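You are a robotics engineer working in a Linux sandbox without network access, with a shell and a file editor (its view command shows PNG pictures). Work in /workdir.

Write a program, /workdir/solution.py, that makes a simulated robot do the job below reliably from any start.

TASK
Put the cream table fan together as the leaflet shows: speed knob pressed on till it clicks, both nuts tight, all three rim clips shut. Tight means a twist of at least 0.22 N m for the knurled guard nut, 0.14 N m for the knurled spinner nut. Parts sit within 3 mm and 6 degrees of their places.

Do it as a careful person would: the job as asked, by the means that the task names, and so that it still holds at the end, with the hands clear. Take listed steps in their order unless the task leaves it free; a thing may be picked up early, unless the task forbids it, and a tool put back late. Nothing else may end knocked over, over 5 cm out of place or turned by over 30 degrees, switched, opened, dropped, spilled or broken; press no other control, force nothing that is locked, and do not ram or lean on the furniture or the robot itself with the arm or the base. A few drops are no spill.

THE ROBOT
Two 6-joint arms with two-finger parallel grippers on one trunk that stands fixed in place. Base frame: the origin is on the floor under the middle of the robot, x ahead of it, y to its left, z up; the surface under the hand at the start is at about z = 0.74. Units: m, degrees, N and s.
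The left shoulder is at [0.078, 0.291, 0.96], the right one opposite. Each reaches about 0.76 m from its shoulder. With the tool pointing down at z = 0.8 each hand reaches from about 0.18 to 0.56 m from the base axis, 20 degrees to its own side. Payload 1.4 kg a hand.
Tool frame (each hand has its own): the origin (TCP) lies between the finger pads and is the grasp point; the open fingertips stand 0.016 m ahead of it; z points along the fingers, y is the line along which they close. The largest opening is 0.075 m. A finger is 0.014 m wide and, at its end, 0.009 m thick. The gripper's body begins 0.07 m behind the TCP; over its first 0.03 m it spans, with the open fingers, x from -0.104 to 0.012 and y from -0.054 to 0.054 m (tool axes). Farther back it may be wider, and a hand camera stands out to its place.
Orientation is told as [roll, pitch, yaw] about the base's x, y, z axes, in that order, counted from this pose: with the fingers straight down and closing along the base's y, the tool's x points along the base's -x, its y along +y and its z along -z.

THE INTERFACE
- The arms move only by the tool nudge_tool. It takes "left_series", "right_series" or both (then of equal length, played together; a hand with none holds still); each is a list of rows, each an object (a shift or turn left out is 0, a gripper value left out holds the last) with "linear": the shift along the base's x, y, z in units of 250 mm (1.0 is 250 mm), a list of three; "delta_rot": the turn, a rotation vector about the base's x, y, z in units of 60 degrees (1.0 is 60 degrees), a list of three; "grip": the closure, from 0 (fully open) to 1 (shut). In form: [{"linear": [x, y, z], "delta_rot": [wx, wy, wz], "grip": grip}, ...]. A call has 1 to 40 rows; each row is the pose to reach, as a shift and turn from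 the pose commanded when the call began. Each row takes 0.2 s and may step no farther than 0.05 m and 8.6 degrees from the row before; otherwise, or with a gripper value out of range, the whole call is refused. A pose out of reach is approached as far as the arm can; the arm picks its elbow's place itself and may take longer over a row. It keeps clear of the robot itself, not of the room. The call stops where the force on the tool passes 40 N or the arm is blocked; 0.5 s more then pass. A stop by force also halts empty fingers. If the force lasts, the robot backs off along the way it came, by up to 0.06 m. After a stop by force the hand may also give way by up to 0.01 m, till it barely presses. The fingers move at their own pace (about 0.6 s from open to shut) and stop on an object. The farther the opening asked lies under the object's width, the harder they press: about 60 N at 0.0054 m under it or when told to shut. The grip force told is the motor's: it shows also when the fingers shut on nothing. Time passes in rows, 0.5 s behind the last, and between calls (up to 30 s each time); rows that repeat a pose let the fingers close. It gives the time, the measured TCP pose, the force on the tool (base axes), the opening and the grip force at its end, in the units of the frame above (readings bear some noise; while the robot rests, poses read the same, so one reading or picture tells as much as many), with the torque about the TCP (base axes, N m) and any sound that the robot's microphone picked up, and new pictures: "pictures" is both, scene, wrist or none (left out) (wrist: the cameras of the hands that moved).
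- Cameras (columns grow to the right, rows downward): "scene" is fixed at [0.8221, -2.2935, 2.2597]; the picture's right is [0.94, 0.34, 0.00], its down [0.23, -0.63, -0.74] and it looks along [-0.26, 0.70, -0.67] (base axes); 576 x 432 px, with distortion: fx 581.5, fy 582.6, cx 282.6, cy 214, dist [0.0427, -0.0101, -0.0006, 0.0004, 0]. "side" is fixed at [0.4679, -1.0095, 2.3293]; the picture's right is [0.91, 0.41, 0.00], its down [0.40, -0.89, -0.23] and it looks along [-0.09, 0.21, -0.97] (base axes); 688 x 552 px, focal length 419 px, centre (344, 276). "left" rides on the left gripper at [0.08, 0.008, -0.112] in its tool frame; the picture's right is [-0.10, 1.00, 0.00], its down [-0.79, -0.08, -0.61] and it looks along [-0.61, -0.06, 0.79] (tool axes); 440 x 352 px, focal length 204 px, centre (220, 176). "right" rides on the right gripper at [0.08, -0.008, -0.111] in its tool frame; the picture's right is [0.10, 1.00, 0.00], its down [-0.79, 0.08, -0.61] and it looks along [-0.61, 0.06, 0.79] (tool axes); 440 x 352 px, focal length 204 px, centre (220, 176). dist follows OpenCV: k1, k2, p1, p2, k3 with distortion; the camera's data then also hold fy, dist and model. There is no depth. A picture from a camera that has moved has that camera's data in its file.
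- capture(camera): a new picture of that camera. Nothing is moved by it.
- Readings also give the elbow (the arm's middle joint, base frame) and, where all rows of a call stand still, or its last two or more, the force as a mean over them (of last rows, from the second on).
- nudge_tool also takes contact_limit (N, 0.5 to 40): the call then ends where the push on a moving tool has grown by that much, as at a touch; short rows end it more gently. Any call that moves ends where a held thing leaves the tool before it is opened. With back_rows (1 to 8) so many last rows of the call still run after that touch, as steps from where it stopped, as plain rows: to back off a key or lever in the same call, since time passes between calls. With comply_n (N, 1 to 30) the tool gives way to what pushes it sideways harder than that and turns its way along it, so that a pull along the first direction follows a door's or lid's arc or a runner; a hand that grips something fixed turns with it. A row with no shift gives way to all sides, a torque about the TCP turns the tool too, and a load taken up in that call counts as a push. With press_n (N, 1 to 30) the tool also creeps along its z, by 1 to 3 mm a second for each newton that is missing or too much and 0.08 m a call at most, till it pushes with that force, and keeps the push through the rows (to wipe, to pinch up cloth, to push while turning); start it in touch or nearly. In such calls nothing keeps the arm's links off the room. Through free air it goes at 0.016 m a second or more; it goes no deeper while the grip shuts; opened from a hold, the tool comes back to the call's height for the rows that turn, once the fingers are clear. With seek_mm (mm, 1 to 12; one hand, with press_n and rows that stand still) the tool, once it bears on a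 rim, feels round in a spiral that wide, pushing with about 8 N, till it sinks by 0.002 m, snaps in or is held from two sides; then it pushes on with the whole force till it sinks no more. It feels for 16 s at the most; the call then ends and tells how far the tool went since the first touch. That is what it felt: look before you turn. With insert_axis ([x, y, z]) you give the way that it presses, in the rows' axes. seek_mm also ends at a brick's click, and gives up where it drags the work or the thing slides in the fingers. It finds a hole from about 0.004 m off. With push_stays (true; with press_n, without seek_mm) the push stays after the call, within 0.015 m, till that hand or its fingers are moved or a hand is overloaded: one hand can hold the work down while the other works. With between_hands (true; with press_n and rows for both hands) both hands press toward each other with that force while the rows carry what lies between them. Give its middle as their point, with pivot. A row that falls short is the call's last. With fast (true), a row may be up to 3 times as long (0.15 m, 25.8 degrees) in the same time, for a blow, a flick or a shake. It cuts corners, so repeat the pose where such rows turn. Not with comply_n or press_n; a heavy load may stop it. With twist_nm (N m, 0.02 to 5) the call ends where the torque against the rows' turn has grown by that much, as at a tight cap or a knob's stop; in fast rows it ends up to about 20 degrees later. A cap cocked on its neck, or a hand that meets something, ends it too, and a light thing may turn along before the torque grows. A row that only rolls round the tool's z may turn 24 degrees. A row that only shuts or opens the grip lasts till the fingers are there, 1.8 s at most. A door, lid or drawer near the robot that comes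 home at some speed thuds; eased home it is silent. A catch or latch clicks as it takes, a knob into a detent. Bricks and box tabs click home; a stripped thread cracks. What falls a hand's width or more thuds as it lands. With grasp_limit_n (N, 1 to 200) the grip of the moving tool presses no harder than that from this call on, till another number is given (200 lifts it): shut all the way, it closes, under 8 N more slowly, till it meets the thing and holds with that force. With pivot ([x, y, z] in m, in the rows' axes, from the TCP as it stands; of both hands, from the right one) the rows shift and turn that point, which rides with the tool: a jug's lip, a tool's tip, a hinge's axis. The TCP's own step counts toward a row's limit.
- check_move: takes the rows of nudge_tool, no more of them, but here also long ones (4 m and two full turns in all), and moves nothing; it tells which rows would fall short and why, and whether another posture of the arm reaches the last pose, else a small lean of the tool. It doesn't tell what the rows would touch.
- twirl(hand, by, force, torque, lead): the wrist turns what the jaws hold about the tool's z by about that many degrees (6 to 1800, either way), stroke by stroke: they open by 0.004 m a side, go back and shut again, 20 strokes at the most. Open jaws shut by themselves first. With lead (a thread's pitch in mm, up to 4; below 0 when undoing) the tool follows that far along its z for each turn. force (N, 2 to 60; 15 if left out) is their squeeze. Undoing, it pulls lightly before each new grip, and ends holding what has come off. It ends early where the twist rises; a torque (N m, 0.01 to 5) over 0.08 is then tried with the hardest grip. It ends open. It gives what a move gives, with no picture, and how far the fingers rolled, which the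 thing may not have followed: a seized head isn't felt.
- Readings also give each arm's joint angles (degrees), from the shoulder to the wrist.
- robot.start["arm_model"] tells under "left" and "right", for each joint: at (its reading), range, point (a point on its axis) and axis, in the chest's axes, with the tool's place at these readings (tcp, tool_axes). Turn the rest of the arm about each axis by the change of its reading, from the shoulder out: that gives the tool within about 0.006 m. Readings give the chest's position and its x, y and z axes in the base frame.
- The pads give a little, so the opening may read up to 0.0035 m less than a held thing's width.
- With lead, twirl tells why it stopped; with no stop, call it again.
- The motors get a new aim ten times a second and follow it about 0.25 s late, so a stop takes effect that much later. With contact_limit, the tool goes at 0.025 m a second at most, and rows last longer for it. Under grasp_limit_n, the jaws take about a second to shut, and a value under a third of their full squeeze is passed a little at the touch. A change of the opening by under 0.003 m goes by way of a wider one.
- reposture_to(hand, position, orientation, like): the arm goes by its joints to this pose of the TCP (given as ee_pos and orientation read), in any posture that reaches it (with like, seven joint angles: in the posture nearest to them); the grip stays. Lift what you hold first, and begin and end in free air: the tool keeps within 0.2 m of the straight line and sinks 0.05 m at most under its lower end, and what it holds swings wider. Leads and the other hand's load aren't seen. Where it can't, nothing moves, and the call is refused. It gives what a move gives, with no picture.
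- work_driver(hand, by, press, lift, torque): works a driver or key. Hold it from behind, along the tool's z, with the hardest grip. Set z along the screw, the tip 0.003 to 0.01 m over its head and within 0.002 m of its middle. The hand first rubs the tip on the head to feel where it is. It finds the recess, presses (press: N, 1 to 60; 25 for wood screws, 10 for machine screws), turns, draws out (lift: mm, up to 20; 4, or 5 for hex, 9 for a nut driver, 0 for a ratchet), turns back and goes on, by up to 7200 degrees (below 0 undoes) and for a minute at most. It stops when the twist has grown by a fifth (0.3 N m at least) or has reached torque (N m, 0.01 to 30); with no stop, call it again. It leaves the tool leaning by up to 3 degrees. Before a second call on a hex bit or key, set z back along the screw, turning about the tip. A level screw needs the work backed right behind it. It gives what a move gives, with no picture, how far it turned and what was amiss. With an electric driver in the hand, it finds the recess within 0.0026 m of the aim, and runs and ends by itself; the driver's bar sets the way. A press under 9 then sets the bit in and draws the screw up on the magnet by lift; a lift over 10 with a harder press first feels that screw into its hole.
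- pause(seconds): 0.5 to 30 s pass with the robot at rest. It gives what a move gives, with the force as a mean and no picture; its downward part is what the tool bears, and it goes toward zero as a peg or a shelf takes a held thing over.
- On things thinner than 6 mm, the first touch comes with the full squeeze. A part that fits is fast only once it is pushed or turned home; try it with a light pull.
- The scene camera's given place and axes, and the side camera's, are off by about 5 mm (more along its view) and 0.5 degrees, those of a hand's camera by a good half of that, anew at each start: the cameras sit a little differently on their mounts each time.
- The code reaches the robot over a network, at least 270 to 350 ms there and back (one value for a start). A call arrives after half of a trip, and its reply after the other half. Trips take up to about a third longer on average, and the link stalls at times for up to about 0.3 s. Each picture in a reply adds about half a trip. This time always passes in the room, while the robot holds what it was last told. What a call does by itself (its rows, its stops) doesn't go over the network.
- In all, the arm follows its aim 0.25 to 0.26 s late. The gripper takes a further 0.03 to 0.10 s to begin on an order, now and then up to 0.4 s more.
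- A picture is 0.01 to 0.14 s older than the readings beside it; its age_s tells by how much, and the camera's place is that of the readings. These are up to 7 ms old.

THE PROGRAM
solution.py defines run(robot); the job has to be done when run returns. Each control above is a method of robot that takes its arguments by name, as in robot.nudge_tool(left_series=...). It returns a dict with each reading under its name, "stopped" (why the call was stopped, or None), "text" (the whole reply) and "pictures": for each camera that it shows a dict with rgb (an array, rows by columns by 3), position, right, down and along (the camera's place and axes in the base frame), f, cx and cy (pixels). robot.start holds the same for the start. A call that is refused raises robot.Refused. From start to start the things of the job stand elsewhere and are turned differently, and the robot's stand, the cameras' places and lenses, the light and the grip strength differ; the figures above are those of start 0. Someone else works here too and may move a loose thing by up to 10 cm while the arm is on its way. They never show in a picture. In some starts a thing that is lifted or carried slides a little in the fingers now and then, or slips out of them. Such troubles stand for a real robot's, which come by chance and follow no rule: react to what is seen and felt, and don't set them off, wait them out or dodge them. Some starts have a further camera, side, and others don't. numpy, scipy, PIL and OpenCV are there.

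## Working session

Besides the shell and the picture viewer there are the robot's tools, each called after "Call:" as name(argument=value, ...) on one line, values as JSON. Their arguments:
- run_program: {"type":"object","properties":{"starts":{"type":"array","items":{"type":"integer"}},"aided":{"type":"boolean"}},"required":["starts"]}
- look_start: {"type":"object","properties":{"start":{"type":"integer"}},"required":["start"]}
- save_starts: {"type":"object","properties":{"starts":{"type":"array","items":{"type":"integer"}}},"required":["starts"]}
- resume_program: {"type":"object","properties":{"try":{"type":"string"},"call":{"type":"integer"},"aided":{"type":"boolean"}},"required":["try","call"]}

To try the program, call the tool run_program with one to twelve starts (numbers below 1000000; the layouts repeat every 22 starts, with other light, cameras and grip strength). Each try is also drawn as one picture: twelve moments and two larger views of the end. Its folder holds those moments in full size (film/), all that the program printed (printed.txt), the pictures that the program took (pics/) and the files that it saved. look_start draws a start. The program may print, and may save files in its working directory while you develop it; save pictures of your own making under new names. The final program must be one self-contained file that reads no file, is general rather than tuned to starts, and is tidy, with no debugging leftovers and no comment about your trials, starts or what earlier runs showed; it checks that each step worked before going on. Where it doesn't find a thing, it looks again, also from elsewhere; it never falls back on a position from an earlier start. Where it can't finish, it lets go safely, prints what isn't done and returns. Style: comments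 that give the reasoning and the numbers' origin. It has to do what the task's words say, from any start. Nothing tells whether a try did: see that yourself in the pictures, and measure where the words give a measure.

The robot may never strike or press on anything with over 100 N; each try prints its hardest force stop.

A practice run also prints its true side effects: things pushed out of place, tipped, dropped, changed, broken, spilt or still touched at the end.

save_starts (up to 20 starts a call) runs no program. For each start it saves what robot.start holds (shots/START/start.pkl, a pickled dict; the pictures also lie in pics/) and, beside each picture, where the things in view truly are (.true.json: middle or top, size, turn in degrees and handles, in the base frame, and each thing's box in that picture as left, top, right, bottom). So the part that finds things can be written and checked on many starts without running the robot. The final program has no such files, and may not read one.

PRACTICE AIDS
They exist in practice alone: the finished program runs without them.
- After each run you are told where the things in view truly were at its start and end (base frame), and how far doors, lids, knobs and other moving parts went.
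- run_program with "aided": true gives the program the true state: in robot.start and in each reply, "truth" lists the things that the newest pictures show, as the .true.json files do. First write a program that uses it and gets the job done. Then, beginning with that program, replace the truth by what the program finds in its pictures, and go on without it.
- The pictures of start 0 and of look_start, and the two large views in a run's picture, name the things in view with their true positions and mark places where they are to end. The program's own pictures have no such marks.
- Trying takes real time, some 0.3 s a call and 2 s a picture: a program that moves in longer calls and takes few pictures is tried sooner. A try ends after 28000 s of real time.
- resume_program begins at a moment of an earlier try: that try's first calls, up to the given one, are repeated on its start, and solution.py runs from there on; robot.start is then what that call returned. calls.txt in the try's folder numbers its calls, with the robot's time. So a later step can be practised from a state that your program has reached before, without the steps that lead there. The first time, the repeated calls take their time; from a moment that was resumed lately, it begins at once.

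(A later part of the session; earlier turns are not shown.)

Call:
run_program(starts=[220,221,222,223,224,225,226,227,228,229,230,231])

```text
start 220: the program ran to its end; ended at 1718 s after 684 calls; force stops 0; side effects: none; picture: runs/042_start220/film.png
truly, at the start (base frame, m): cream table fan middle [0.427, -0.075, 0.841], turned -42.0 degrees; rear guard middle [0.579, -0.272, 0.757], turned 65.0 degrees; blue propeller middle [0.656, -0.028, 0.753], turned -130.0 degrees; front guard middle [0.278, 0.076, 0.768], turned -47.0 degrees; speed knob middle [0.425, 0.197, 0.749], turned 43.0 degrees; knurled guard nut middle [0.489, 0.157, 0.747], turned 158.0 degrees; knurled spinner nut middle [0.571, 0.14, 0.749], turned -159.0 degrees; right rim clip middle [0.302, -0.025, 0.748], turned to 110.0 degrees (shut 0.0, open 110.0); red plug middle [0.175, 0.398, 0.746], turned -45.0 degrees; yellow plug middle [0.203, 0.37, 0.746], turned -45.0 degrees; red plug middle [0.147, 0.427, 0.746], turned -45.0 degrees; yellow plug middle [0.232, 0.342, 0.746], turned -45.0 degrees; red plug middle [0.26, 0.314, 0.746], turned -45.0 degrees; red plug middle [0.288, 0.285, 0.746], turned -45.0 degrees; left rim clip middle [0.179, 0.105, 0.748], turned to 110.0 degrees (shut 0.0, open 110.0); yellow test lead middle [0.124, 0.263, 0.742]
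truly, at the end (base frame, m): cream table fan middle [0.428, -0.074, 0.841], turned -43.0 degrees; rear guard middle [0.448, -0.052, 0.907], turned 138.0 degrees; blue propeller middle [0.444, -0.05, 0.922], turned -168.0 degrees; front guard middle [0.447, -0.052, 0.949], turned -43.0 degrees; speed knob middle [0.381, -0.124, 0.773], turned 31.0 degrees; knurled guard nut middle [0.448, -0.052, 0.899], turned -153.0 degrees; knurled spinner nut middle [0.448, -0.052, 0.945], turned -163.0 degrees; yellow plug middle [0.232, 0.342, 0.746], turned -45.0 degrees; red plug middle [0.26, 0.314, 0.746], turned -45.0 degrees; yellow plug middle [0.203, 0.37, 0.746], turned -45.0 degrees; red plug middle [0.288, 0.285, 0.746], turned -45.0 degrees; red plug middle [0.175, 0.398, 0.746], turned -45.0 degrees; red plug middle [0.147, 0.427, 0.746], turned -45.0 degrees; right rim clip middle [0.474, -0.142, 0.919], turned to 0.0 degrees (shut 0.0, open 110.0); red test lead middle [0.181, 0.207, 0.742]; yellow test lead middle [0.124, 0.263, 0.742]
truly, parts that move: right rim clip turns from 0 (shut) to 110 (open) degrees: 110 at the start, -0 to 110 on the way, 0 at the end; left rim clip turns from 0 (shut) to 110 (open) degrees: 110 at the start, -0 to 110 on the way, 0 at the end; back rim clip turns from 0 (shut) to 110 (open) degrees: 110 at the start, -0 to 110 on the way, -0 at the end
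The fan is put together.
calls 684 clock 1717.7 real 1837 cpu 94

start 221: the program ran to its end; ended at 1815 s after 714 calls; force stops 0; side effects: none; picture: runs/042_start221/film.png
truly, at the start (base frame, m): cream table fan middle [0.429, -0.07, 0.841], turned -42.0 degrees; rear guard middle [0.563, -0.206, 0.757], turned -38.0 degrees; blue propeller middle [0.67, -0.01, 0.753], turned 39.0 degrees; front guard middle [0.289, 0.08, 0.768], turned -35.0 degrees; speed knob middle [0.462, 0.11, 0.749], turned 54.0 degrees; knurled guard nut middle [0.514, 0.054, 0.747], turned 136.0 degrees; knurled spinner nut middle [0.354, 0.254, 0.749], turned -148.0 degrees; back rim clip middle [0.349, 0.164, 0.748], turned to 110.0 degrees (shut 0.0, open 110.0); red plug middle [0.288, 0.285, 0.746], turned -45.0 degrees; red test lead middle [0.181, 0.207, 0.742]; red plug middle [0.26, 0.314, 0.746], turned -45.0 degrees; left rim clip middle [0.186, 0.09, 0.748], turned to 110.0 degrees (shut 0.0, open 110.0); yellow plug middle [0.232, 0.342, 0.746], turned -45.0 degrees; yellow test lead middle [0.124, 0.263, 0.742]; yellow plug middle [0.203, 0.37, 0.746], turned -45.0 degrees; right rim clip middle [0.332, -0.014, 0.748], turned to 110.0 degrees (shut 0.0, open 110.0)
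truly, at the end (base frame, m): cream table fan middle [0.428, -0.069, 0.841], turned -43.0 degrees; rear guard middle [0.448, -0.047, 0.907], turned -43.0 degrees; blue propeller middle [0.452, -0.051, 0.922], turned -15.0 degrees; front guard middle [0.448, -0.047, 0.949], turned -44.0 degrees; speed knob middle [0.381, -0.118, 0.773], turned 48.0 degrees; knurled guard nut middle [0.448, -0.047, 0.899], turned -178.0 degrees; knurled spinner nut middle [0.448, -0.047, 0.945], turned -64.0 degrees; yellow plug middle [0.232, 0.342, 0.746], turned -45.0 degrees; red plug middle [0.26, 0.314, 0.746], turned -45.0 degrees; yellow plug middle [0.203, 0.37, 0.746], turned -45.0 degrees; red plug middle [0.288, 0.285, 0.746], turned -45.0 degrees; right rim clip middle [0.473, -0.138, 0.919], turned to 0.0 degrees (shut 0.0, open 110.0); yellow test lead middle [0.124, 0.263, 0.742]; red test lead middle [0.181, 0.207, 0.742]; red test lead middle [-0.045, 0.433, 0.742]; back rim clip middle [0.514, 0.02, 0.919], turned to -0.0 degrees (shut 0.0, open 110.0)
truly, parts that move: back rim clip turns from 0 (shut) to 110 (open) degrees: 110 at the start, -0 to 110 on the way, -0 at the end; left rim clip turns from 0 (shut) to 110 (open) degrees: 110 at the start, -0 to 110 on the way, 0 at the end; right rim clip turns from 0 (shut) to 110 (open) degrees: 110 at the start, -0 to 110 on the way, 0 at the end
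The fan is put together.
calls 714 clock 1814.6 real 1931 cpu 99

start 222: the program ran to its end; ended at 1817 s after 690 calls; force stops 0; side effects: none; picture: runs/042_start222/film.png
truly, at the start (base frame, m): cream table fan middle [0.427, -0.083, 0.841], turned -41.0 degrees; rear guard middle [0.559, -0.216, 0.757], turned -48.0 degrees; blue propeller middle [0.691, -0.051, 0.753], turned 5.0 degrees; front guard middle [0.316, 0.116, 0.768], turned -52.0 degrees; speed knob middle [0.438, 0.188, 0.749], turned 30.0 degrees; knurled guard nut middle [0.406, 0.256, 0.747], turned -21.0 degrees; knurled spinner nut middle [0.576, 0.068, 0.749], turned -144.0 degrees; left rim clip middle [0.22, 0.154, 0.748], turned to 110.0 degrees (shut 0.0, open 110.0); back rim clip middle [0.397, 0.18, 0.748], turned to 110.0 degrees (shut 0.0, open 110.0); red plug middle [0.288, 0.285, 0.746], turned -45.0 degrees; red test lead middle [0.181, 0.207, 0.742]; right rim clip middle [0.331, 0.014, 0.748], turned to 110.0 degrees (shut 0.0, open 110.0); red plug middle [0.26, 0.314, 0.746], turned -45.0 degrees; yellow plug middle [0.232, 0.342, 0.746], turned -45.0 degrees; yellow test lead middle [0.124, 0.263, 0.742]; yellow plug middle [0.203, 0.37, 0.746], turned -45.0 degrees
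truly, at the end (base frame, m): cream table fan middle [0.427, -0.082, 0.841], turned -42.0 degrees; rear guard middle [0.447, -0.06, 0.907], turned -41.0 degrees; blue propeller middle [0.449, -0.065, 0.922], turned -32.0 degrees; front guard middle [0.447, -0.06, 0.949], turned -40.0 degrees; speed knob middle [0.382, -0.133, 0.773], turned 59.0 degrees; knurled guard nut middle [0.448, -0.06, 0.899], turned -110.0 degrees; knurled spinner nut middle [0.448, -0.06, 0.945], turned -86.0 degrees; red plug middle [0.26, 0.314, 0.746], turned -45.0 degrees; red plug middle [0.288, 0.285, 0.746], turned -45.0 degrees; right rim clip middle [0.478, -0.149, 0.919], turned to 0.0 degrees (shut 0.0, open 110.0); red test lead middle [0.181, 0.207, 0.742]; yellow test lead middle [0.124, 0.263, 0.742]; red plug middle [0.034, 0.54, 0.746], turned -45.0 degrees; back rim clip middle [0.508, 0.012, 0.919], turned to 0.0 degrees (shut 0.0, open 110.0)
truly, parts that move: left rim clip turns from 0 (shut) to 110 (open) degrees: 110 at the start, 0 to 110 on the way, 0 at the end; back rim clip turns from 0 (shut) to 110 (open) degrees: 110 at the start, -0 to 110 on the way, 0 at the end; right rim clip turns from 0 (shut) to 110 (open) degrees: 110 at the start, -0 to 110 on the way, 0 at the end
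The fan is put together.
calls 690 clock 1816.9 real 1980 cpu 100

start 223: the program ran to its end; ended at 2134 s after 837 calls; force stops 0; side effects: none; picture: runs/042_start223/film.png
truly, at the start (base frame, m): cream table fan middle [0.535, -0.164, 0.841], turned -45.0 degrees; rear guard middle [0.655, -0.289, 0.757], turned -47.0 degrees; blue propeller middle [0.722, -0.064, 0.753], turned -39.0 degrees; front guard middle [0.429, -0.015, 0.768], turned -48.0 degrees; speed knob middle [0.527, 0.216, 0.749], turned 91.0 degrees; knurled guard nut middle [0.627, 0.046, 0.747], turned 55.0 degrees; knurled spinner nut middle [0.448, 0.167, 0.749], turned -102.0 degrees; black plug middle [0.189, 0.384, 0.746], turned -45.0 degrees; black plug middle [0.161, 0.413, 0.746], turned -45.0 degrees; red plug middle [0.217, 0.356, 0.746], turned -45.0 degrees; red plug middle [0.246, 0.328, 0.746], turned -45.0 degrees; yellow plug middle [0.274, 0.299, 0.746], turned -45.0 degrees; yellow plug middle [0.302, 0.271, 0.746], turned -45.0 degrees; red plug middle [0.331, 0.243, 0.746], turned -45.0 degrees; black test lead middle [0.082, 0.306, 0.742]; red test lead middle [0.139, 0.249, 0.742]
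truly, at the end (base frame, m): cream table fan middle [0.535, -0.164, 0.841], turned -45.0 degrees; rear guard middle [0.556, -0.143, 0.907], turned -44.0 degrees; blue propeller middle [0.554, -0.147, 0.922], turned -76.0 degrees; front guard middle [0.556, -0.142, 0.949], turned -47.0 degrees; speed knob middle [0.487, -0.212, 0.773], turned 86.0 degrees; knurled guard nut middle [0.556, -0.143, 0.899], turned 101.0 degrees; knurled spinner nut middle [0.556, -0.143, 0.945], turned 12.0 degrees; red test lead middle [0.139, 0.249, 0.742]; left rim clip middle [0.467, -0.114, 0.919], turned to 0.0 degrees (shut 0.0, open 110.0); yellow test lead middle [0.195, 0.193, 0.742]; black test lead middle [0.082, 0.306, 0.742]; red test lead middle [0.252, 0.136, 0.742]
truly, parts that move: left rim clip turns from 0 (shut) to 110 (open) degrees: 110 at the start, -0 to 110 on the way, 0 at the end; back rim clip turns from 0 (shut) to 110 (open) degrees: 110 at the start, -0 to 110 on the way, -0 at the end; right rim clip turns from 0 (shut) to 110 (open) degrees: 110 at the start, -0 to 110 on the way, 0 at the end
fit_spinner: the spinner nut is not where it was
The fan is put together.
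calls 837 clock 2133.7 real 2174 cpu 121

start 224: the program ran to its end; ended at 1785 s after 672 calls; force stops 0; side effects: none; picture: runs/042_start224/film.png
truly, at the start (base frame, m): cream table fan middle [0.444, -0.09, 0.841], turned -54.0 degrees; rear guard middle [0.583, -0.212, 0.757], turned -45.0 degrees; blue propeller middle [0.685, -0.045, 0.753], turned 7.0 degrees; front guard middle [0.267, 0.091, 0.768], turned -52.0 degrees; speed knob middle [0.373, 0.001, 0.749], turned -25.0 degrees; knurled guard nut middle [0.573, 0.13, 0.747], turned 111.0 degrees; knurled spinner nut middle [0.343, 0.239, 0.749], turned -63.0 degrees; back rim clip middle [0.349, 0.154, 0.748], turned to 110.0 degrees (shut 0.0, open 110.0); right rim clip middle [0.281, -0.011, 0.748], turned to 110.0 degrees (shut 0.0, open 110.0); red plug middle [0.288, 0.285, 0.746], turned -45.0 degrees; red test lead middle [0.181, 0.207, 0.742]; red plug middle [0.26, 0.314, 0.746], turned -45.0 degrees; yellow plug middle [0.232, 0.342, 0.746], turned -45.0 degrees; yellow test lead middle [0.124, 0.263, 0.742]; yellow plug middle [0.203, 0.37, 0.746], turned -45.0 degrees
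truly, at the end (base frame, m): cream table fan middle [0.444, -0.09, 0.841], turned -54.0 degrees; rear guard middle [0.469, -0.073, 0.907], turned -53.0 degrees; blue propeller middle [0.469, -0.078, 0.922], turned -49.0 degrees; front guard middle [0.469, -0.072, 0.949], turned -175.0 degrees; speed knob middle [0.389, -0.13, 0.773], turned 31.0 degrees; knurled guard nut middle [0.469, -0.073, 0.899], turned 86.0 degrees; knurled spinner nut middle [0.469, -0.073, 0.945], turned -51.0 degrees; back rim clip middle [0.477, -0.166, 0.919], turned to -0.0 degrees (shut 0.0, open 110.0); yellow test lead middle [0.124, 0.263, 0.742]; red test lead middle [0.181, 0.207, 0.742]
truly, parts that move: back rim clip turns from 0 (shut) to 110 (open) degrees: 110 at the start, -0 to 110 on the way, -0 at the end; right rim clip turns from 0 (shut) to 110 (open) degrees: 110 at the start, -0 to 110 on the way, 0 at the end; left rim clip turns from 0 (shut) to 110 (open) degrees: 110 at the start, -0 to 110 on the way, 0 at the end
The fan is put together.
calls 672 clock 1784.8 real 1943 cpu 94

start 225: the program ran to its end; ended at 1882 s after 726 calls; force stops 0; side effects: none; picture: runs/042_start225/film.png
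truly, at the start (base frame, m): cream table fan middle [0.403, -0.046, 0.841], turned -37.0 degrees; rear guard middle [0.536, -0.188, 0.757], turned -43.0 degrees; blue propeller middle [0.656, -0.016, 0.753], turned 5.0 degrees; front guard middle [0.273, 0.092, 0.768], turned -45.0 degrees; speed knob middle [0.502, 0.069, 0.749], turned 143.0 degrees; knurled guard nut middle [0.483, 0.151, 0.747], turned 109.0 degrees; knurled spinner nut middle [0.434, 0.2, 0.749], turned 2.0 degrees; back rim clip middle [0.346, 0.165, 0.748], turned to 110.0 degrees (shut 0.0, open 110.0); right rim clip middle [0.299, -0.008, 0.748], turned to 110.0 degrees (shut 0.0, open 110.0); left rim clip middle [0.173, 0.119, 0.748], turned to 110.0 degrees (shut 0.0, open 110.0); red plug middle [0.253, 0.321, 0.746], turned -45.0 degrees; red test lead middle [0.146, 0.242, 0.742]; red plug middle [0.224, 0.349, 0.746], turned -45.0 degrees
truly, at the end (base frame, m): cream table fan middle [0.403, -0.046, 0.841], turned -37.0 degrees; rear guard middle [0.421, -0.021, 0.907], turned -37.0 degrees; blue propeller middle [0.422, -0.027, 0.922], turned -43.0 degrees; front guard middle [0.421, -0.022, 0.949], turned -37.0 degrees; speed knob middle [0.362, -0.1, 0.773], turned -155.0 degrees; knurled guard nut middle [0.421, -0.022, 0.899], turned 82.0 degrees; knurled spinner nut middle [0.421, -0.022, 0.945], turned 51.0 degrees; right rim clip middle [0.458, -0.109, 0.919], turned to 0.0 degrees (shut 0.0, open 110.0); red test lead middle [0.146, 0.242, 0.742]; left rim clip middle [0.328, -0.01, 0.919], turned to 0.0 degrees (shut 0.0, open 110.0); back rim clip middle [0.478, 0.053, 0.919], turned to -0.0 degrees (shut 0.0, open 110.0)
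truly, parts that move: back rim clip turns from 0 (shut) to 110 (open) degrees: 110 at the start, -0 to 110 on the way, -0 at the end; right rim clip turns from 0 (shut) to 110 (open) degrees: 110 at the start, -0 to 110 on the way, 0 at the end; left rim clip turns from 0 (shut) to 110 (open) degrees: 110 at the start, -0 to 110 on the way, 0 at the end
The fan is put together.
calls 726 clock 1881.5 real 1981 cpu 118

start 226: the program ran to its end; ended at 1819 s after 707 calls; force stops 0; side effects: none; picture: runs/042_start226/film.png
truly, at the start (base frame, m): cream table fan middle [0.434, -0.065, 0.841], turned -50.0 degrees; rear guard middle [0.569, -0.23, 0.757], turned -46.0 degrees; blue propeller middle [0.691, -0.051, 0.753], turned 5.0 degrees; front guard middle [0.29, 0.081, 0.768], turned -51.0 degrees; speed knob middle [0.41, 0.182, 0.749], turned -29.0 degrees; knurled guard nut middle [0.534, 0.18, 0.747], turned -178.0 degrees; knurled spinner nut middle [0.566, 0.113, 0.749], turned 126.0 degrees; back rim clip middle [0.371, 0.146, 0.748], turned to 110.0 degrees (shut 0.0, open 110.0); red plug middle [0.288, 0.285, 0.746], turned -45.0 degrees; left rim clip middle [0.194, 0.118, 0.748], turned to 110.0 degrees (shut 0.0, open 110.0); red test lead middle [0.181, 0.207, 0.742]; red plug middle [0.26, 0.314, 0.746], turned -45.0 degrees; yellow plug middle [0.232, 0.342, 0.746], turned -45.0 degrees; yellow test lead middle [0.124, 0.263, 0.742]; right rim clip middle [0.307, -0.021, 0.748], turned to 110.0 degrees (shut 0.0, open 110.0); yellow plug middle [0.203, 0.37, 0.746], turned -45.0 degrees
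truly, at the end (base frame, m): cream table fan middle [0.434, -0.064, 0.841], turned -51.0 degrees; rear guard middle [0.457, -0.045, 0.907], turned -50.0 degrees; blue propeller middle [0.46, -0.049, 0.922], turned -19.0 degrees; front guard middle [0.456, -0.045, 0.949], turned -51.0 degrees; speed knob middle [0.381, -0.107, 0.773], turned -79.0 degrees; knurled guard nut middle [0.457, -0.045, 0.899], turned 124.0 degrees; knurled spinner nut middle [0.457, -0.045, 0.945], turned -157.0 degrees; yellow plug middle [0.203, 0.37, 0.746], turned -45.0 degrees; red plug middle [0.288, 0.285, 0.746], turned -45.0 degrees; right rim clip middle [0.472, -0.138, 0.919], turned to 0.0 degrees (shut 0.0, open 110.0); red test lead middle [0.181, 0.207, 0.742]; yellow test lead middle [0.124, 0.263, 0.742]; left rim clip middle [0.368, -0.012, 0.919], turned to 0.0 degrees (shut 0.0, open 110.0); back rim clip middle [0.529, 0.014, 0.919], turned to -0.0 degrees (shut 0.0, open 110.0)
truly, parts that move: back rim clip turns from 0 (shut) to 110 (open) degrees: 110 at the start, -0 to 110 on the way, -0 at the end; left rim clip turns from 0 (shut) to 110 (open) degrees: 110 at the start, -0 to 110 on the way, 0 at the end; right rim clip turns from 0 (shut) to 110 (open) degrees: 110 at the start, -0 to 110 on the way, 0 at the end
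The fan is put together.
calls 707 clock 1819.2 real 1916 cpu 94

start 227: the program ran to its end; ended at 1836 s after 707 calls; force stops 0; side effects: none; picture: runs/042_start227/film.png
truly, at the start (base frame, m): cream table fan middle [0.459, -0.078, 0.841], turned -37.0 degrees; rear guard middle [0.587, -0.223, 0.757], turned -46.0 degrees; blue propeller middle [0.721, -0.075, 0.753], turned 130.0 degrees; front guard middle [0.291, 0.068, 0.768], turned -46.0 degrees; speed knob middle [0.477, 0.153, 0.749], turned -134.0 degrees; knurled guard nut middle [0.411, 0.186, 0.747], turned 28.0 degrees; knurled spinner nut middle [0.306, 0.244, 0.749], turned -139.0 degrees; back rim clip middle [0.365, 0.14, 0.748], turned to 110.0 degrees (shut 0.0, open 110.0); red plug middle [0.288, 0.285, 0.746], turned -45.0 degrees; left rim clip middle [0.192, 0.096, 0.748], turned to 110.0 degrees (shut 0.0, open 110.0); red test lead middle [0.181, 0.207, 0.742]; red plug middle [0.26, 0.314, 0.746], turned -45.0 degrees; yellow plug middle [0.232, 0.342, 0.746], turned -45.0 degrees; yellow test lead middle [0.124, 0.263, 0.742]; right rim clip middle [0.317, -0.033, 0.748], turned to 110.0 degrees (shut 0.0, open 110.0); yellow plug middle [0.203, 0.37, 0.746], turned -45.0 degrees
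truly, at the end (base frame, m): cream table fan middle [0.459, -0.077, 0.841], turned -38.0 degrees; rear guard middle [0.478, -0.053, 0.907], turned -37.0 degrees; blue propeller middle [0.483, -0.053, 0.922], turned 42.0 degrees; front guard middle [0.478, -0.054, 0.949], turned -36.0 degrees; speed knob middle [0.418, -0.131, 0.773], turned 160.0 degrees; knurled guard nut middle [0.478, -0.054, 0.899], turned 19.0 degrees; knurled spinner nut middle [0.478, -0.054, 0.945], turned -70.0 degrees; right rim clip middle [0.516, -0.14, 0.919], turned to 0.0 degrees (shut 0.0, open 110.0); yellow test lead middle [0.124, 0.263, 0.742]; red test lead middle [0.181, 0.207, 0.742]; left rim clip middle [0.384, -0.044, 0.919], turned to 0.0 degrees (shut 0.0, open 110.0); red plug middle [0.062, 0.512, 0.746], turned -45.0 degrees; red plug middle [0.034, 0.54, 0.746], turned -45.0 degrees; yellow plug middle [0.005, 0.568, 0.746], turned -45.0 degrees; red test lead middle [-0.045, 0.433, 0.742]
truly, parts that move: back rim clip turns from 0 (shut) to 110 (open) degrees: 110 at the start, -0 to 110 on the way, -0 at the end; left rim clip turns from 0 (shut) to 110 (open) degrees: 110 at the start, -0 to 110 on the way, 0 at the end; right rim clip turns from 0 (shut) to 110 (open) degrees: 110 at the start, -0 to 110 on the way, 0 at the end
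fit_knob: the speed knob has slipped out of the fingers
fit_knob: the right hand was stopped in row 1 (right hand): the held thing left the tool; the commanded pose is now the measured one
fit_knob: the speed knob is not where it was
The fan is put together.
calls 707 clock 1836.1 real 2003 cpu 86

start 228: the program ran to its end; ended at 1999 s after 771 calls; force stops 0; side effects: none; picture: runs/042_start228/film.png
truly, at the start (base frame, m): cream table fan middle [0.454, -0.1, 0.841], turned -45.0 degrees; rear guard middle [0.576, -0.224, 0.757], turned -49.0 degrees; blue propeller middle [0.715, -0.079, 0.753], turned -146.0 degrees; front guard middle [0.306, 0.073, 0.768], turned -43.0 degrees; speed knob middle [0.563, 0.124, 0.749], turned 90.0 degrees; knurled guard nut middle [0.544, 0.032, 0.747], turned 151.0 degrees; knurled spinner nut middle [0.341, 0.264, 0.749], turned 7.0 degrees; red plug middle [0.175, 0.398, 0.746], turned -45.0 degrees; yellow plug middle [0.203, 0.37, 0.746], turned -45.0 degrees; yellow plug middle [0.232, 0.342, 0.746], turned -45.0 degrees; red plug middle [0.26, 0.314, 0.746], turned -45.0 degrees; red plug middle [0.288, 0.285, 0.746], turned -45.0 degrees; yellow test lead middle [0.124, 0.263, 0.742]; red test lead middle [0.181, 0.207, 0.742]; back rim clip middle [0.377, 0.148, 0.748], turned to 110.0 degrees (shut 0.0, open 110.0)
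truly, at the end (base frame, m): cream table fan middle [0.454, -0.1, 0.841], turned -46.0 degrees; rear guard middle [0.475, -0.079, 0.907], turned -46.0 degrees; blue propeller middle [0.477, -0.074, 0.922], turned 120.0 degrees; front guard middle [0.476, -0.079, 0.949], turned -48.0 degrees; speed knob middle [0.404, -0.147, 0.773], turned 123.0 degrees; knurled guard nut middle [0.475, -0.079, 0.899], turned 105.0 degrees; knurled spinner nut middle [0.475, -0.079, 0.945], turned 78.0 degrees; yellow plug middle [0.232, 0.342, 0.746], turned -45.0 degrees; red plug middle [0.26, 0.314, 0.746], turned -45.0 degrees; red plug middle [0.288, 0.285, 0.746], turned -45.0 degrees; right rim clip middle [0.496, -0.171, 0.919], turned to 0.1 degrees (shut 0.0, open 110.0); yellow test lead middle [0.124, 0.263, 0.742]; red test lead middle [0.181, 0.207, 0.742]; left rim clip middle [0.386, -0.051, 0.919], turned to -0.0 degrees (shut 0.0, open 110.0)
truly, parts that move: back rim clip turns from 0 (shut) to 110 (open) degrees: 110 at the start, -0 to 110 on the way, 0 at the end; right rim clip turns from 0 (shut) to 110 (open) degrees: 110 at the start, 0.1 to 110 on the way, 0.1 at the end; left rim clip turns from 0 (shut) to 110 (open) degrees: 110 at the start, -0 to 110 on the way, -0 at the end
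fit_rear_guard: the rear guard has slipped out of the fingers
The fan is put together.
calls 771 clock 1998.7 real 2093 cpu 134

start 229: the program ran to its end; ended at 1996 s after 763 calls; force stops 0; side effects: none; picture: runs/042_start229/film.png
truly, at the start (base frame, m): cream table fan middle [0.472, -0.11, 0.841], turned -48.0 degrees; rear guard middle [0.616, -0.252, 0.757], turned -47.0 degrees; blue propeller middle [0.736, -0.099, 0.753], turned 19.0 degrees; front guard middle [0.354, 0.04, 0.768], turned -37.0 degrees; speed knob middle [0.641, 0.082, 0.749], turned -30.0 degrees; knurled guard nut middle [0.471, 0.143, 0.747], turned -168.0 degrees; knurled spinner nut middle [0.509, 0.221, 0.749], turned -82.0 degrees; red plug middle [0.182, 0.391, 0.746], turned -45.0 degrees; red plug middle [0.21, 0.363, 0.746], turned -45.0 degrees; black plug middle [0.154, 0.42, 0.746], turned -45.0 degrees; yellow plug middle [0.239, 0.335, 0.746], turned -45.0 degrees; black plug middle [0.126, 0.448, 0.746], turned -45.0 degrees; yellow plug middle [0.267, 0.306, 0.746], turned -45.0 degrees; red plug middle [0.097, 0.476, 0.746], turned -45.0 degrees; red plug middle [0.295, 0.278, 0.746], turned -45.0 degrees; red plug middle [0.069, 0.504, 0.746], turned -45.0 degrees
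truly, at the end (base frame, m): cream table fan middle [0.471, -0.109, 0.841], turned -49.0 degrees; rear guard middle [0.494, -0.089, 0.907], turned -48.0 degrees; blue propeller middle [0.493, -0.084, 0.922], turned 138.0 degrees; front guard middle [0.493, -0.09, 0.949], turned -52.0 degrees; speed knob middle [0.42, -0.153, 0.773], turned -127.0 degrees; knurled guard nut middle [0.494, -0.089, 0.899], turned 174.0 degrees; knurled spinner nut middle [0.494, -0.089, 0.945], turned -104.0 degrees; yellow plug middle [0.239, 0.335, 0.746], turned -45.0 degrees; red plug middle [0.21, 0.363, 0.746], turned -45.0 degrees; yellow plug middle [0.267, 0.306, 0.746], turned -45.0 degrees; red plug middle [0.182, 0.391, 0.746], turned -45.0 degrees; red plug middle [0.295, 0.278, 0.746], turned -45.0 degrees; right rim clip middle [0.507, -0.183, 0.919], turned to 0.2 degrees (shut 0.0, open 110.0); red plug middle [0.324, 0.25, 0.746], turned -45.0 degrees; black plug middle [0.126, 0.448, 0.746], turned -45.0 degrees; yellow test lead middle [0.16, 0.228, 0.742]
truly, parts that move: back rim clip turns from 0 (shut) to 110 (open) degrees: 110 at the start, -0 to 110 on the way, -0 at the end; left rim clip turns from 0 (shut) to 110 (open) degrees: 110 at the start, -0 to 110 on the way, 0 at the end; right rim clip turns from 0 (shut) to 110 (open) degrees: 110 at the start, 0.2 to 110 on the way, 0.2 at the end
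fit_knob: the speed knob is not where it was
The fan is put together.
calls 763 clock 1996.1 real 2079 cpu 103

start 230: the program ran to its end; ended at 1727 s after 673 calls; force stops 0; side effects: none; picture: runs/042_start230/film.png
truly, at the start (base frame, m): cream table fan middle [0.504, -0.042, 0.841], turned 140.0 degrees; rear guard middle [0.64, -0.206, 0.757], turned 116.0 degrees; blue propeller middle [0.726, 0.003, 0.753], turned -46.0 degrees; front guard middle [0.317, 0.109, 0.768], turned -40.0 degrees; speed knob middle [0.399, 0.263, 0.749], turned 145.0 degrees; knurled guard nut middle [0.592, 0.076, 0.747], turned -34.0 degrees; knurled spinner nut middle [0.482, 0.169, 0.749], turned 146.0 degrees; left rim clip middle [0.215, 0.128, 0.748], turned to 110.0 degrees (shut 0.0, open 110.0); back rim clip middle [0.384, 0.188, 0.748], turned to 110.0 degrees (shut 0.0, open 110.0); red test lead middle [0.217, 0.242, 0.742]; red plug middle [0.324, 0.321, 0.746], turned -45.0 degrees; red plug middle [0.295, 0.349, 0.746], turned -45.0 degrees; yellow test lead middle [0.16, 0.299, 0.742]; right rim clip middle [0.352, 0.012, 0.748], turned to 110.0 degrees (shut 0.0, open 110.0); yellow plug middle [0.267, 0.377, 0.746], turned -45.0 degrees; yellow plug middle [0.239, 0.405, 0.746], turned -45.0 degrees
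truly, at the end (base frame, m): cream table fan middle [0.504, -0.042, 0.841], turned 140.0 degrees; rear guard middle [0.485, -0.065, 0.907], turned 141.0 degrees; blue propeller middle [0.48, -0.068, 0.922], turned -105.0 degrees; front guard middle [0.484, -0.066, 0.949], turned -99.0 degrees; speed knob middle [0.548, 0.01, 0.773], turned 25.0 degrees; knurled guard nut middle [0.485, -0.065, 0.899], turned 37.0 degrees; knurled spinner nut middle [0.485, -0.065, 0.945], turned -144.0 degrees; yellow plug middle [0.267, 0.377, 0.746], turned -45.0 degrees; red plug middle [0.295, 0.349, 0.746], turned -45.0 degrees; right rim clip middle [0.424, -0.139, 0.919], turned to 0.2 degrees (shut 0.0, open 110.0); red plug middle [0.324, 0.321, 0.746], turned -45.0 degrees; red plug middle [0.182, 0.462, 0.746], turned -45.0 degrees; yellow test lead middle [0.16, 0.299, 0.742]; red test lead middle [0.217, 0.242, 0.742]; left rim clip middle [0.45, 0.023, 0.919], turned to 0.0 degrees (shut 0.0, open 110.0); back rim clip middle [0.577, -0.081, 0.919], turned to -0.0 degrees (shut 0.0, open 110.0)
truly, parts that move: left rim clip turns from 0 (shut) to 110 (open) degrees: 110 at the start, -0 to 110 on the way, 0 at the end; back rim clip turns from 0 (shut) to 110 (open) degrees: 110 at the start, -0 to 110 on the way, -0 at the end; right rim clip turns from 0 (shut) to 110 (open) degrees: 110 at the start, 0.2 to 110 on the way, 0.2 at the end
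The fan is put together.
calls 673 clock 1727.2 real 1824 cpu 86

start 231: the program ran to its end; ended at 1786 s after 700 calls; force stops 0; side effects: none; picture: runs/042_start231/film.png
truly, at the start (base frame, m): cream table fan middle [0.444, -0.081, 0.841], turned -41.0 degrees; rear guard middle [0.566, -0.218, 0.757], turned -51.0 degrees; blue propeller middle [0.691, -0.051, 0.753], turned 5.0 degrees; front guard middle [0.296, 0.089, 0.768], turned -33.0 degrees; speed knob middle [0.354, 0.268, 0.749], turned -145.0 degrees; knurled guard nut middle [0.547, 0.166, 0.747], turned 8.0 degrees; knurled spinner nut middle [0.508, 0.114, 0.749], turned -47.0 degrees; back rim clip middle [0.352, 0.176, 0.748], turned to 110.0 degrees (shut 0.0, open 110.0); left rim clip middle [0.193, 0.095, 0.748], turned to 110.0 degrees (shut 0.0, open 110.0); red plug middle [0.288, 0.285, 0.746], turned -45.0 degrees; red test lead middle [0.181, 0.207, 0.742]; red plug middle [0.26, 0.314, 0.746], turned -45.0 degrees; yellow plug middle [0.232, 0.342, 0.746], turned -45.0 degrees; right rim clip middle [0.343, -0.003, 0.748], turned to 110.0 degrees (shut 0.0, open 110.0); yellow test lead middle [0.124, 0.263, 0.742]
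truly, at the end (base frame, m): cream table fan middle [0.444, -0.081, 0.841], turned -41.0 degrees; rear guard middle [0.463, -0.058, 0.907], turned -41.0 degrees; blue propeller middle [0.468, -0.059, 0.922], turned 25.0 degrees; front guard middle [0.463, -0.059, 0.949], turned -43.0 degrees; speed knob middle [0.399, -0.132, 0.773], turned -157.0 degrees; knurled guard nut middle [0.463, -0.058, 0.899], turned 43.0 degrees; knurled spinner nut middle [0.463, -0.058, 0.945], turned 41.0 degrees; yellow plug middle [0.232, 0.342, 0.746], turned -45.0 degrees; red plug middle [0.26, 0.314, 0.746], turned -45.0 degrees; red plug middle [0.288, 0.285, 0.746], turned -45.0 degrees; right rim clip middle [0.49, -0.149, 0.919], turned to 0.0 degrees (shut 0.0, open 110.0); yellow test lead middle [0.124, 0.263, 0.742]; red test lead middle [0.181, 0.207, 0.742]; red test lead middle [-0.045, 0.433, 0.742]
truly, parts that move: back rim clip turns from 0 (shut) to 110 (open) degrees: 110 at the start, -0 to 110 on the way, -0 at the end; left rim clip turns from 0 (shut) to 110 (open) degrees: 110 at the start, 0.1 to 110 on the way, 0.1 at the end; right rim clip turns from 0 (shut) to 110 (open) degrees: 110 at the start, -0 to 110 on the way, 0 at the end
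The fan is put together.
calls 700 clock 1785.8 real 1916 cpu 91
```

```bash
cd /workdir; for s in 223 227 228 229; do echo "=== $s"; grep "XX\|!!\|TRUTH\|FOUND\|DROP\|leant" runs/042_start$s/trace.txt | cut -c1-200 | head -24; done; cat dev/tr.sh
```

```text
=== 223
 136   300   !! right None | heard: snap F [0.2, 0.5, 5.1] T [0.01, 0.03, -0.04]
 365   922   !! right stopped in row 23 (right hand): the torque grew by the amount asked; the commanded pose is now the measured one | stopped in row 23 (right hand): the torque grew by the amount as
 383   974   !! right stopped in row 28 (right hand): the torque grew by the amount asked; the commanded pose is now the measured one | stopped in row 28 (right hand): the torque grew by the amount as
 511  1282       XX confirm the spinner nut is not where it was
 511  1282     XX pick the spinner nut is not where it was
 511  1282   XX fetch the spinner nut is not where it was
 511  1282 XX fit_spinner the spinner nut is not where it was
 525  1324 FOUND spinner nut [476.2 218.  749.1] tilt 0 from fan [-305.   189.3    8.2]
 693  1829   !! right stopped in row 6 (right hand): the torque grew by the amount asked; the commanded pose is now the measured one | stopped in row 6 (right hand): the torque grew by the amount aske
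 700  1847   !! right stopped in row 14 (right hand): the torque grew by the amount asked; the commanded pose is now the measured one | stopped in row 14 (right hand): the torque grew by the amount as
=== 227
  82   184       XX pick the speed knob has slipped out of the fingers
  82   184     XX fetch the speed knob has slipped out of the fingers
  82   184   XX put_on the speed knob has slipped out of the fingers
  82   184 XX fit_knob the speed knob has slipped out of the fingers
  83   185   !! right stopped in row 1 (right hand): the held thing left the tool; the commanded pose is now the measured one | stopped in row 1 (right hand): the held thing left the tool; the command
  83   185   XX go the right hand was stopped in row 1 (right hand): the held thing left the tool; the commanded pose is now the measured one
  83   185 XX clear_hands the right hand was stopped in row 1 (right hand): the held thing left the tool; the commanded pose is now the measured one
  98   228 FOUND speed knob [480.5 138.9 749. ] tilt 0 from fan [-126.6  163.3    9. ]
 103   242         XX confirm the speed knob is not where it was
 103   242       XX pick the speed knob is not where it was
 103   242     XX fetch the speed knob is not where it was
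 103   242   XX put_on the speed knob is not where it was
 103   242 XX fit_knob the speed knob is not where it was
 118   285 FOUND speed knob [543.4 211.3 749.5] tilt 0 from fan [-123.   259.2    9.5]
 184   430   !! right None | heard: snap F [0.2, 0.3, 4.0] T [-0.02, 0.02, 0.01]
 369   941   !! right stopped in row 15 (right hand): the torque grew by the amount asked; the commanded pose is now the measured one | stopped in row 15 (right hand): the torque grew by the amount as
 376   958   !! right stopped in row 10 (right hand): the torque grew by the amount asked; the commanded pose is now the measured one | stopped in row 10 (right hand): the torque grew by the amount as
 578  1556   !! right stopped in row 6 (right hand): the torque grew by the amount asked; the commanded pose is now the measured one | stopped in row 6 (right hand): the torque grew by the amount aske
 585  1574   !! right stopped in row 18 (right hand): the torque grew by the amount asked; the commanded pose is now the measured one | stopped in row 18 (right hand): the torque grew by the amount as
=== 228
 117   271   !! right None | heard: snap F [1.0, 0.4, 5.3] T [0.02, 0.04, -0.02]
 156   351       !! right stopped in row 9 (right hand): the held thing left the tool; the commanded pose is now the measured one | stopped in row 9 (right hand): the held thing left the tool; the com
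 156   351       XX go the rear guard has slipped out of the fingers
 156   351     XX bring the rear guard has slipped out of the fingers
 156   351   XX put_on the rear guard has slipped out of the fingers
 156   351 XX fit_rear_guard the rear guard has slipped out of the fingers
 190   439 FOUND rear guard [ 534.3 -233.3  756.4] tilt 0 from fan [139.4 -71.4  16.7]
 362   953   !! right stopped in row 3 (right hand): the torque grew by the amount asked; the commanded pose is now the measured one | stopped in row 3 (right hand): the torque grew by the amount aske
 408  1079   !! right stopped in row 25 (right hand): the torque grew by the amount asked; the commanded pose is now the measured one | stopped in row 25 (right hand): the torque grew by the amount as
 604  1632   !! right stopped in row 7 (right hand): the torque grew by the amount asked; the commanded pose is now the measured one | stopped in row 7 (right hand): the torque grew by the amount aske
 611  1647   !! right stopped in row 8 (right hand): the torque grew by the amount asked; the commanded pose is now the measured one | stopped in row 8 (right hand): the torque grew by the amount aske
=== 229
 101   225         XX confirm the speed knob is not where it was
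 101   225       XX pick the speed knob is not where it was
 101   225     XX fetch the speed knob is not where it was
 101   225   XX put_on the speed knob is not where it was
 101   225 XX fit_knob the speed knob is not where it was
 121   275 FOUND speed knob [547.   95.2 748.5] tilt 0 from fan [-106.4  159.6    8.5]
 162   369     !! right None | heard: snap F [0.4, 0.3, 3.1] T [-0.02, 0.03, 0.0]
 349   925   !! right stopped in row 16 (right hand): the torque grew by the amount asked; the commanded pose is now the measured one | stopped in row 16 (right hand): the torque grew by the amount as
 358   949   !! right stopped in row 11 (right hand): the torque grew by the amount asked; the commanded pose is now the measured one | stopped in row 11 (right hand): the torque grew by the amount as
 564  1473   !! right stopped in row 21 (right hand): the torque grew by the amount asked; the commanded pose is now the measured one | stopped in row 21 (right hand): the torque grew by the amount as
 633  1712   !! right stopped in row 9 (right hand): the torque grew by the amount asked; the commanded pose is now the measured one | stopped in row 9 (right hand): the torque grew by the amount aske
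 640  1730   !! right stopped in row 12 (right hand): the torque grew by the amount asked; the commanded pose is now the measured one | stopped in row 12 (right hand): the torque grew by the amount as
#!/bin/bash
# tr.sh run from to [width]
awk -v a=$2 -v b=$3 '$1>=a && $1<=b' /workdir/runs/$1/trace.txt | grep -v "  fit \| go(" | sed 's/  */ /g; s/\[ /[/g' | cut -c1-${4:-200}
```

```bash
cd /workdir; cat src/c_move.py
```

```text
# ---------------------------------------------------------------- clearance

# Cross-sections of a finger: tool z, least and greatest x, thickness (from the task's
# figures and from the outline that one hand's camera sees of the other).
FINGER = np.array([[0.016, -0.008, 0.007, 0.006], [0.008, -0.015, 0.008, 0.009], [0.0, -0.021, 0.008, 0.010],
                   [-0.012, -0.031, 0.009, 0.014], [-0.025, -0.043, 0.009, 0.020], [-0.04, -0.058, 0.010, 0.030],
                   [-0.053, -0.092, 0.011, 0.038], [-0.066, -0.095, 0.012, 0.038]])
FINGER_POINTS = np.array([[x, y, z] for z, x0, x1, thick in FINGER for y in (0.0, thick)
                          for x in np.linspace(x0, x1, 2 + int((x1 - x0) / 0.014))])
# Balls (x, y, z, radius) round the gripper's body, its motor, the camera and the camera's stalk.
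HAND_BALLS = np.array([[x, y, -0.078, 0.017] for x in (-0.088, -0.06, -0.032, -0.004) for y in (-0.039, -0.013, 0.013, 0.039)]
                      + [[-0.044, 0, z, 0.031] for z in (-0.105, -0.135, -0.165)]
                      + [[0.088, y, -0.12, 0.016] for y in (-0.007, 0.007)]
                      + [[x, 0, -0.121, 0.012] for x in (0.02, 0.04, 0.06)])
FINGER_COUNT = 2 * len(FINGER_POINTS)
FOREARM = 6     # balls along it


def arm_balls(arm, q, width):
    """Centres and radii of balls that cover the fingers (first), the hand and the forearm (last)."""
    p, R, P, A = arm.forward(q)
    finger = FINGER_POINTS + [0, width / 2, 0]
    local = np.r_[finger, finger * [1, -1, 1], HAND_BALLS[:, :3]]
    along = np.linspace(0, 1, FOREARM)[:, None]
    motor = P[..., 3:4, :] - 0.015 * A[..., 3:4, :]     # that of joint 4 stands out to one side
    centres = np.concatenate([p[..., None, :] + local @ inverse(R), P[..., 4:5, :], motor,
                              P[..., 3:4, :] * (1 - along) + P[..., 2:3, :] * along], -2)
    return centres, np.r_[np.zeros(FINGER_COUNT), HAND_BALLS[:, 3], 0.04, 0.05, [0.045] * FOREARM]


def tube(inner, outer, low, high, centre=(0.0, 0.0)):
    """Distance function of an upright tube; with an inner radius of 0 it is a full cylinder."""
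    def distance(points):
        radius = norm(points[..., :2] - centre)
        out = np.maximum(radius - outer, inner - radius) if inner else radius - outer
        up = np.maximum(points[..., 2] - high, low - points[..., 2])
        return np.hypot(np.maximum(out, 0), np.maximum(up, 0)) + np.minimum(np.maximum(out, up), 0)
    return distance


def box(centre, half, R=np.eye(3)):
    """Distance function of a box."""
    def distance(points):
        out = np.abs((points - centre) @ R) - half
        return norm(np.maximum(out, 0)) + np.minimum(out.max(-1), 0)
    return distance


def clearance(obstacles, centres, radii):
    gap = np.full(centres.shape[:-2], 1.0)
    for distance in obstacles:
        gap = np.minimum(gap, (distance(centres) - radii).min(-1))
    return gap


def blend(start, end, shares):
    """Poses on the straight way between two poses."""
    (p0, R0), (p1, R1) = start, end
    shares = np.asarray(shares, float)[:, None]
    return p0 + shares * (p1 - p0), turn(shares * rotvec(R1 @ R0.T)) @ R0


# ---------------------------------------------------------------- motion

STIFFNESS = 600.0   # N per m by which the command lies beyond what the hand touches
HOP = 0.014         # friction swallows up to 8 mm of a move that turns back
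NO_LEAD = np.zeros(3), np.eye(3)


class Body:
    """The robot's controls, in true poses."""

    def __init__(self, robot):
        self.robot = robot
        self.arms = [Arm(robot.start, name) for name in HANDS]
        self.left, self.right = self.arms
        self.sounds = ""    # what the microphone has picked up
        self.take(robot.start)
        for arm in self.arms:
            arm.aim = arm.read      # the pose commanded last, from which a call's rows count
            # The camera's place on the hand, as it is read.
            arm.mount = relative(arm.read, View(arm, robot.start["pictures"][arm.name], self.other(arm)).read)

    def other(self, arm):
        return self.left if arm is self.right else self.right

    def take(self, reply):
        for arm in self.arms:
            arm.note(reply)
        self.sounds += reply.get("heard") or ""
        return reply

    def look(self, arm):
        """A picture of a hand's camera, taken once the arm is still: the picture is older than the readings.

        A stretched arm may sway, and two readings may then agree by chance, so it has to give three."""
        for attempt in range(5):
            before = arm.read[0]
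            if attempt or arm.slack(arm.q) < 0.05:
                self.stay(arm, 1)
            if norm(arm.read[0] - before) < 0.0018 or attempt == 4:
                view = View(arm, self.robot.capture(camera=arm.name)["pictures"][arm.name], self.other(arm))
                if norm(view.read[0] - compose(arm.read, arm.mount)[0]) < 0.0018:
                    break
        return view

    def play(self, arm, p, R, width=None, **options):
        """Command a series of poses, given as they are read."""
        rows = [{"linear": (shift / 0.25).tolist(), "delta_rot": (np.degrees(swing) / 60).tolist()}
                for shift, swing in zip(p - arm.aim[0], rotvec(R @ arm.aim[1].T))]
        if width is not None:
            for row in rows:
                row["grip"] = float(np.clip(1 - width / OPEN, 0, 1))
        try:
            reply = self.take(self.robot.nudge_tool(**{arm.name + "_series": rows}, **options))
        except self.robot.Refused as why:
            raise Trouble(f"a move of the {arm.name} hand was refused: {why}")
        # After a stop the robot goes on from where the hand is.
        arm.aim = arm.read if reply["stopped"] else (p[-1], R[-1])
        if any(word in (reply["stopped"] or "") for word in ("blocked", "passed its limit")):
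            # A soft arm may shake with its elbow under 50 degrees, which leaves 0.05 m of slack.
            if arm.slack(arm.told.solve(p, R)).min() < 0.05:
                arm.reserve = 0.045
            self.take(self.robot.pause(seconds=4))
            arm.aim = arm.read
            raise Trouble(f"the {arm.name} hand was {reply['stopped']}")
        return reply

    def stay(self, arm, rows, **options):
        """Play rows that stand still."""
        return self.play(arm, np.array([arm.aim[0]] * rows), np.array([arm.aim[1]] * rows), **options)

    def lag(self, arm, push=0.0):
        """The shift and turn by which the command lies beyond the hand, with a push (N) downward added.

        Friction and a load account for a centimetre at most; any more would press on something."""
        shift, swing = arm.aim[0] - arm.read[0], rotvec(arm.aim[1] @ arm.read[1].T)
        return (shift * 0.01 / max(norm(shift), 0.01) - push / STIFFNESS * UP,
                turn(swing * 0.06 / max(norm(swing), 0.06)))

    def follow(self, arm, path, lead=NO_LEAD, push=0.0, step=0.035, swing=7.5, **options):
        """Follow a dense path of true joint angles, easing in and out; returns the last reply.

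        lead: a shift and turn by which the command is to run ahead of the path.
        push: N with which fingertips that are in touch bear down. The wrist is far softer than the
              arm, so a command that merely lay lower would push sideways as much as down."""
        p, R = arm.reading_for(path + push * arm.strain(path))
        p, R = np.r_[[arm.aim[0]], p + lead[0]], np.r_[[arm.aim[1]], lead[1] @ R]
        cost = np.maximum(norm(np.diff(p, axis=0)) / step, np.degrees(norm(rotvec(R[1:] @ inverse(R[:-1])))) / swing)
        cost = np.r_[0, np.cumsum(cost + 1e-9)]
        count = int(np.ceil(cost[-1])) + 1
        pace = np.r_[0.5, np.ones(count - 2), 0.5] if count > 2 else np.array([0.5, 0.5])
        places = np.interp(np.cumsum(pace) / pace.sum() * cost[-1], cost, np.arange(len(cost)))
        poses = [blend((p[k], R[k]), (p[k + 1], R[k + 1]), [place - k])
                 for place, k in zip(places, np.minimum(places.astype(int), len(p) - 2))]
        p, R = (np.concatenate(part + part[-1:]) for part in zip(*poses))
        for first in range(0, len(p), 40):
            reply = self.play(arm, p[first:first + 40], R[first:first + 40], **options)
            if reply["stopped"]:
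                break
        return reply

    def trace(self, arm, p, R, **options):
        """Go through a dense series of true poses."""
        path = arm.solve(p, R)
        if np.isnan(path).any():
            raise Trouble(f"the {arm.name} hand cannot reach {np.round(p[-1], 3)}")
        return self.follow(arm, path, **options)

    def line(self, arm, p, R=None, **options):
        """Go straight to a true pose."""
        start = arm.pose()
        return self.trace(arm, *blend(start, (p, start[1] if R is None else R), np.linspace(0, 1, 11)[1:]), **options)

    def settle(self, arm, p, R, within=0.0006):
        """Come down on a pose by a hop; returns by how much it is missed.

        The joints' friction leaves a millimetre or two of a sideways move undone, and sets that free on the way
        down. After a hop the hand lags behind its command just as it will further down, to about 0.4 mm."""
        hop = next((hop for hop in (HOP, HOP / 2) if arm.margin(arm.solve(p + hop * UP, R)) > 0), 0.0)
        heights = hop * np.sin(np.linspace(0, np.pi, 11))[1:, None]
        lead, lags = self.lag(arm), []
        for attempt in range(6):
            self.trace(arm, p + heights * UP, np.array([R] * len(heights)), lead=lead, step=0.003, swing=4)
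            miss, swing = arm.pose()[0] - p, np.degrees(norm(rotvec(R @ arm.pose()[1].T)))
            if max(norm(miss * [1, 1, 0.4]), swing / 1000) < (within if attempt < 2 else 0.0015 * attempt - 0.0015):
                break
            # An arm that sticks and slips stops a little differently each time: the mean is the best guess.
            lags.append(self.lag(arm))
            lead = np.mean([lag[0] for lag in lags], 0), lags[-1][1]
        return norm(miss)

    def lean_on(self, arm, push=0.0):
        """Push down with so many N from where the hand is; with none, the hand goes slack."""
        return self.follow(arm, arm.joints()[None], push=push, step=0.005, swing=2)

    def grip(self, arm, width, force=200.0, on=0.0):
        """Open the fingers to a width, or shut them (width 0) with a force on something that is `on` wide."""
        for _ in range(2):      # now and then they set off late, and are still on their way when the call ends
            reply = self.stay(arm, 2, width=width, grasp_limit_n=force)
            if abs(arm.width - max(width, on)) < 0.003:
                break
        return reply
```

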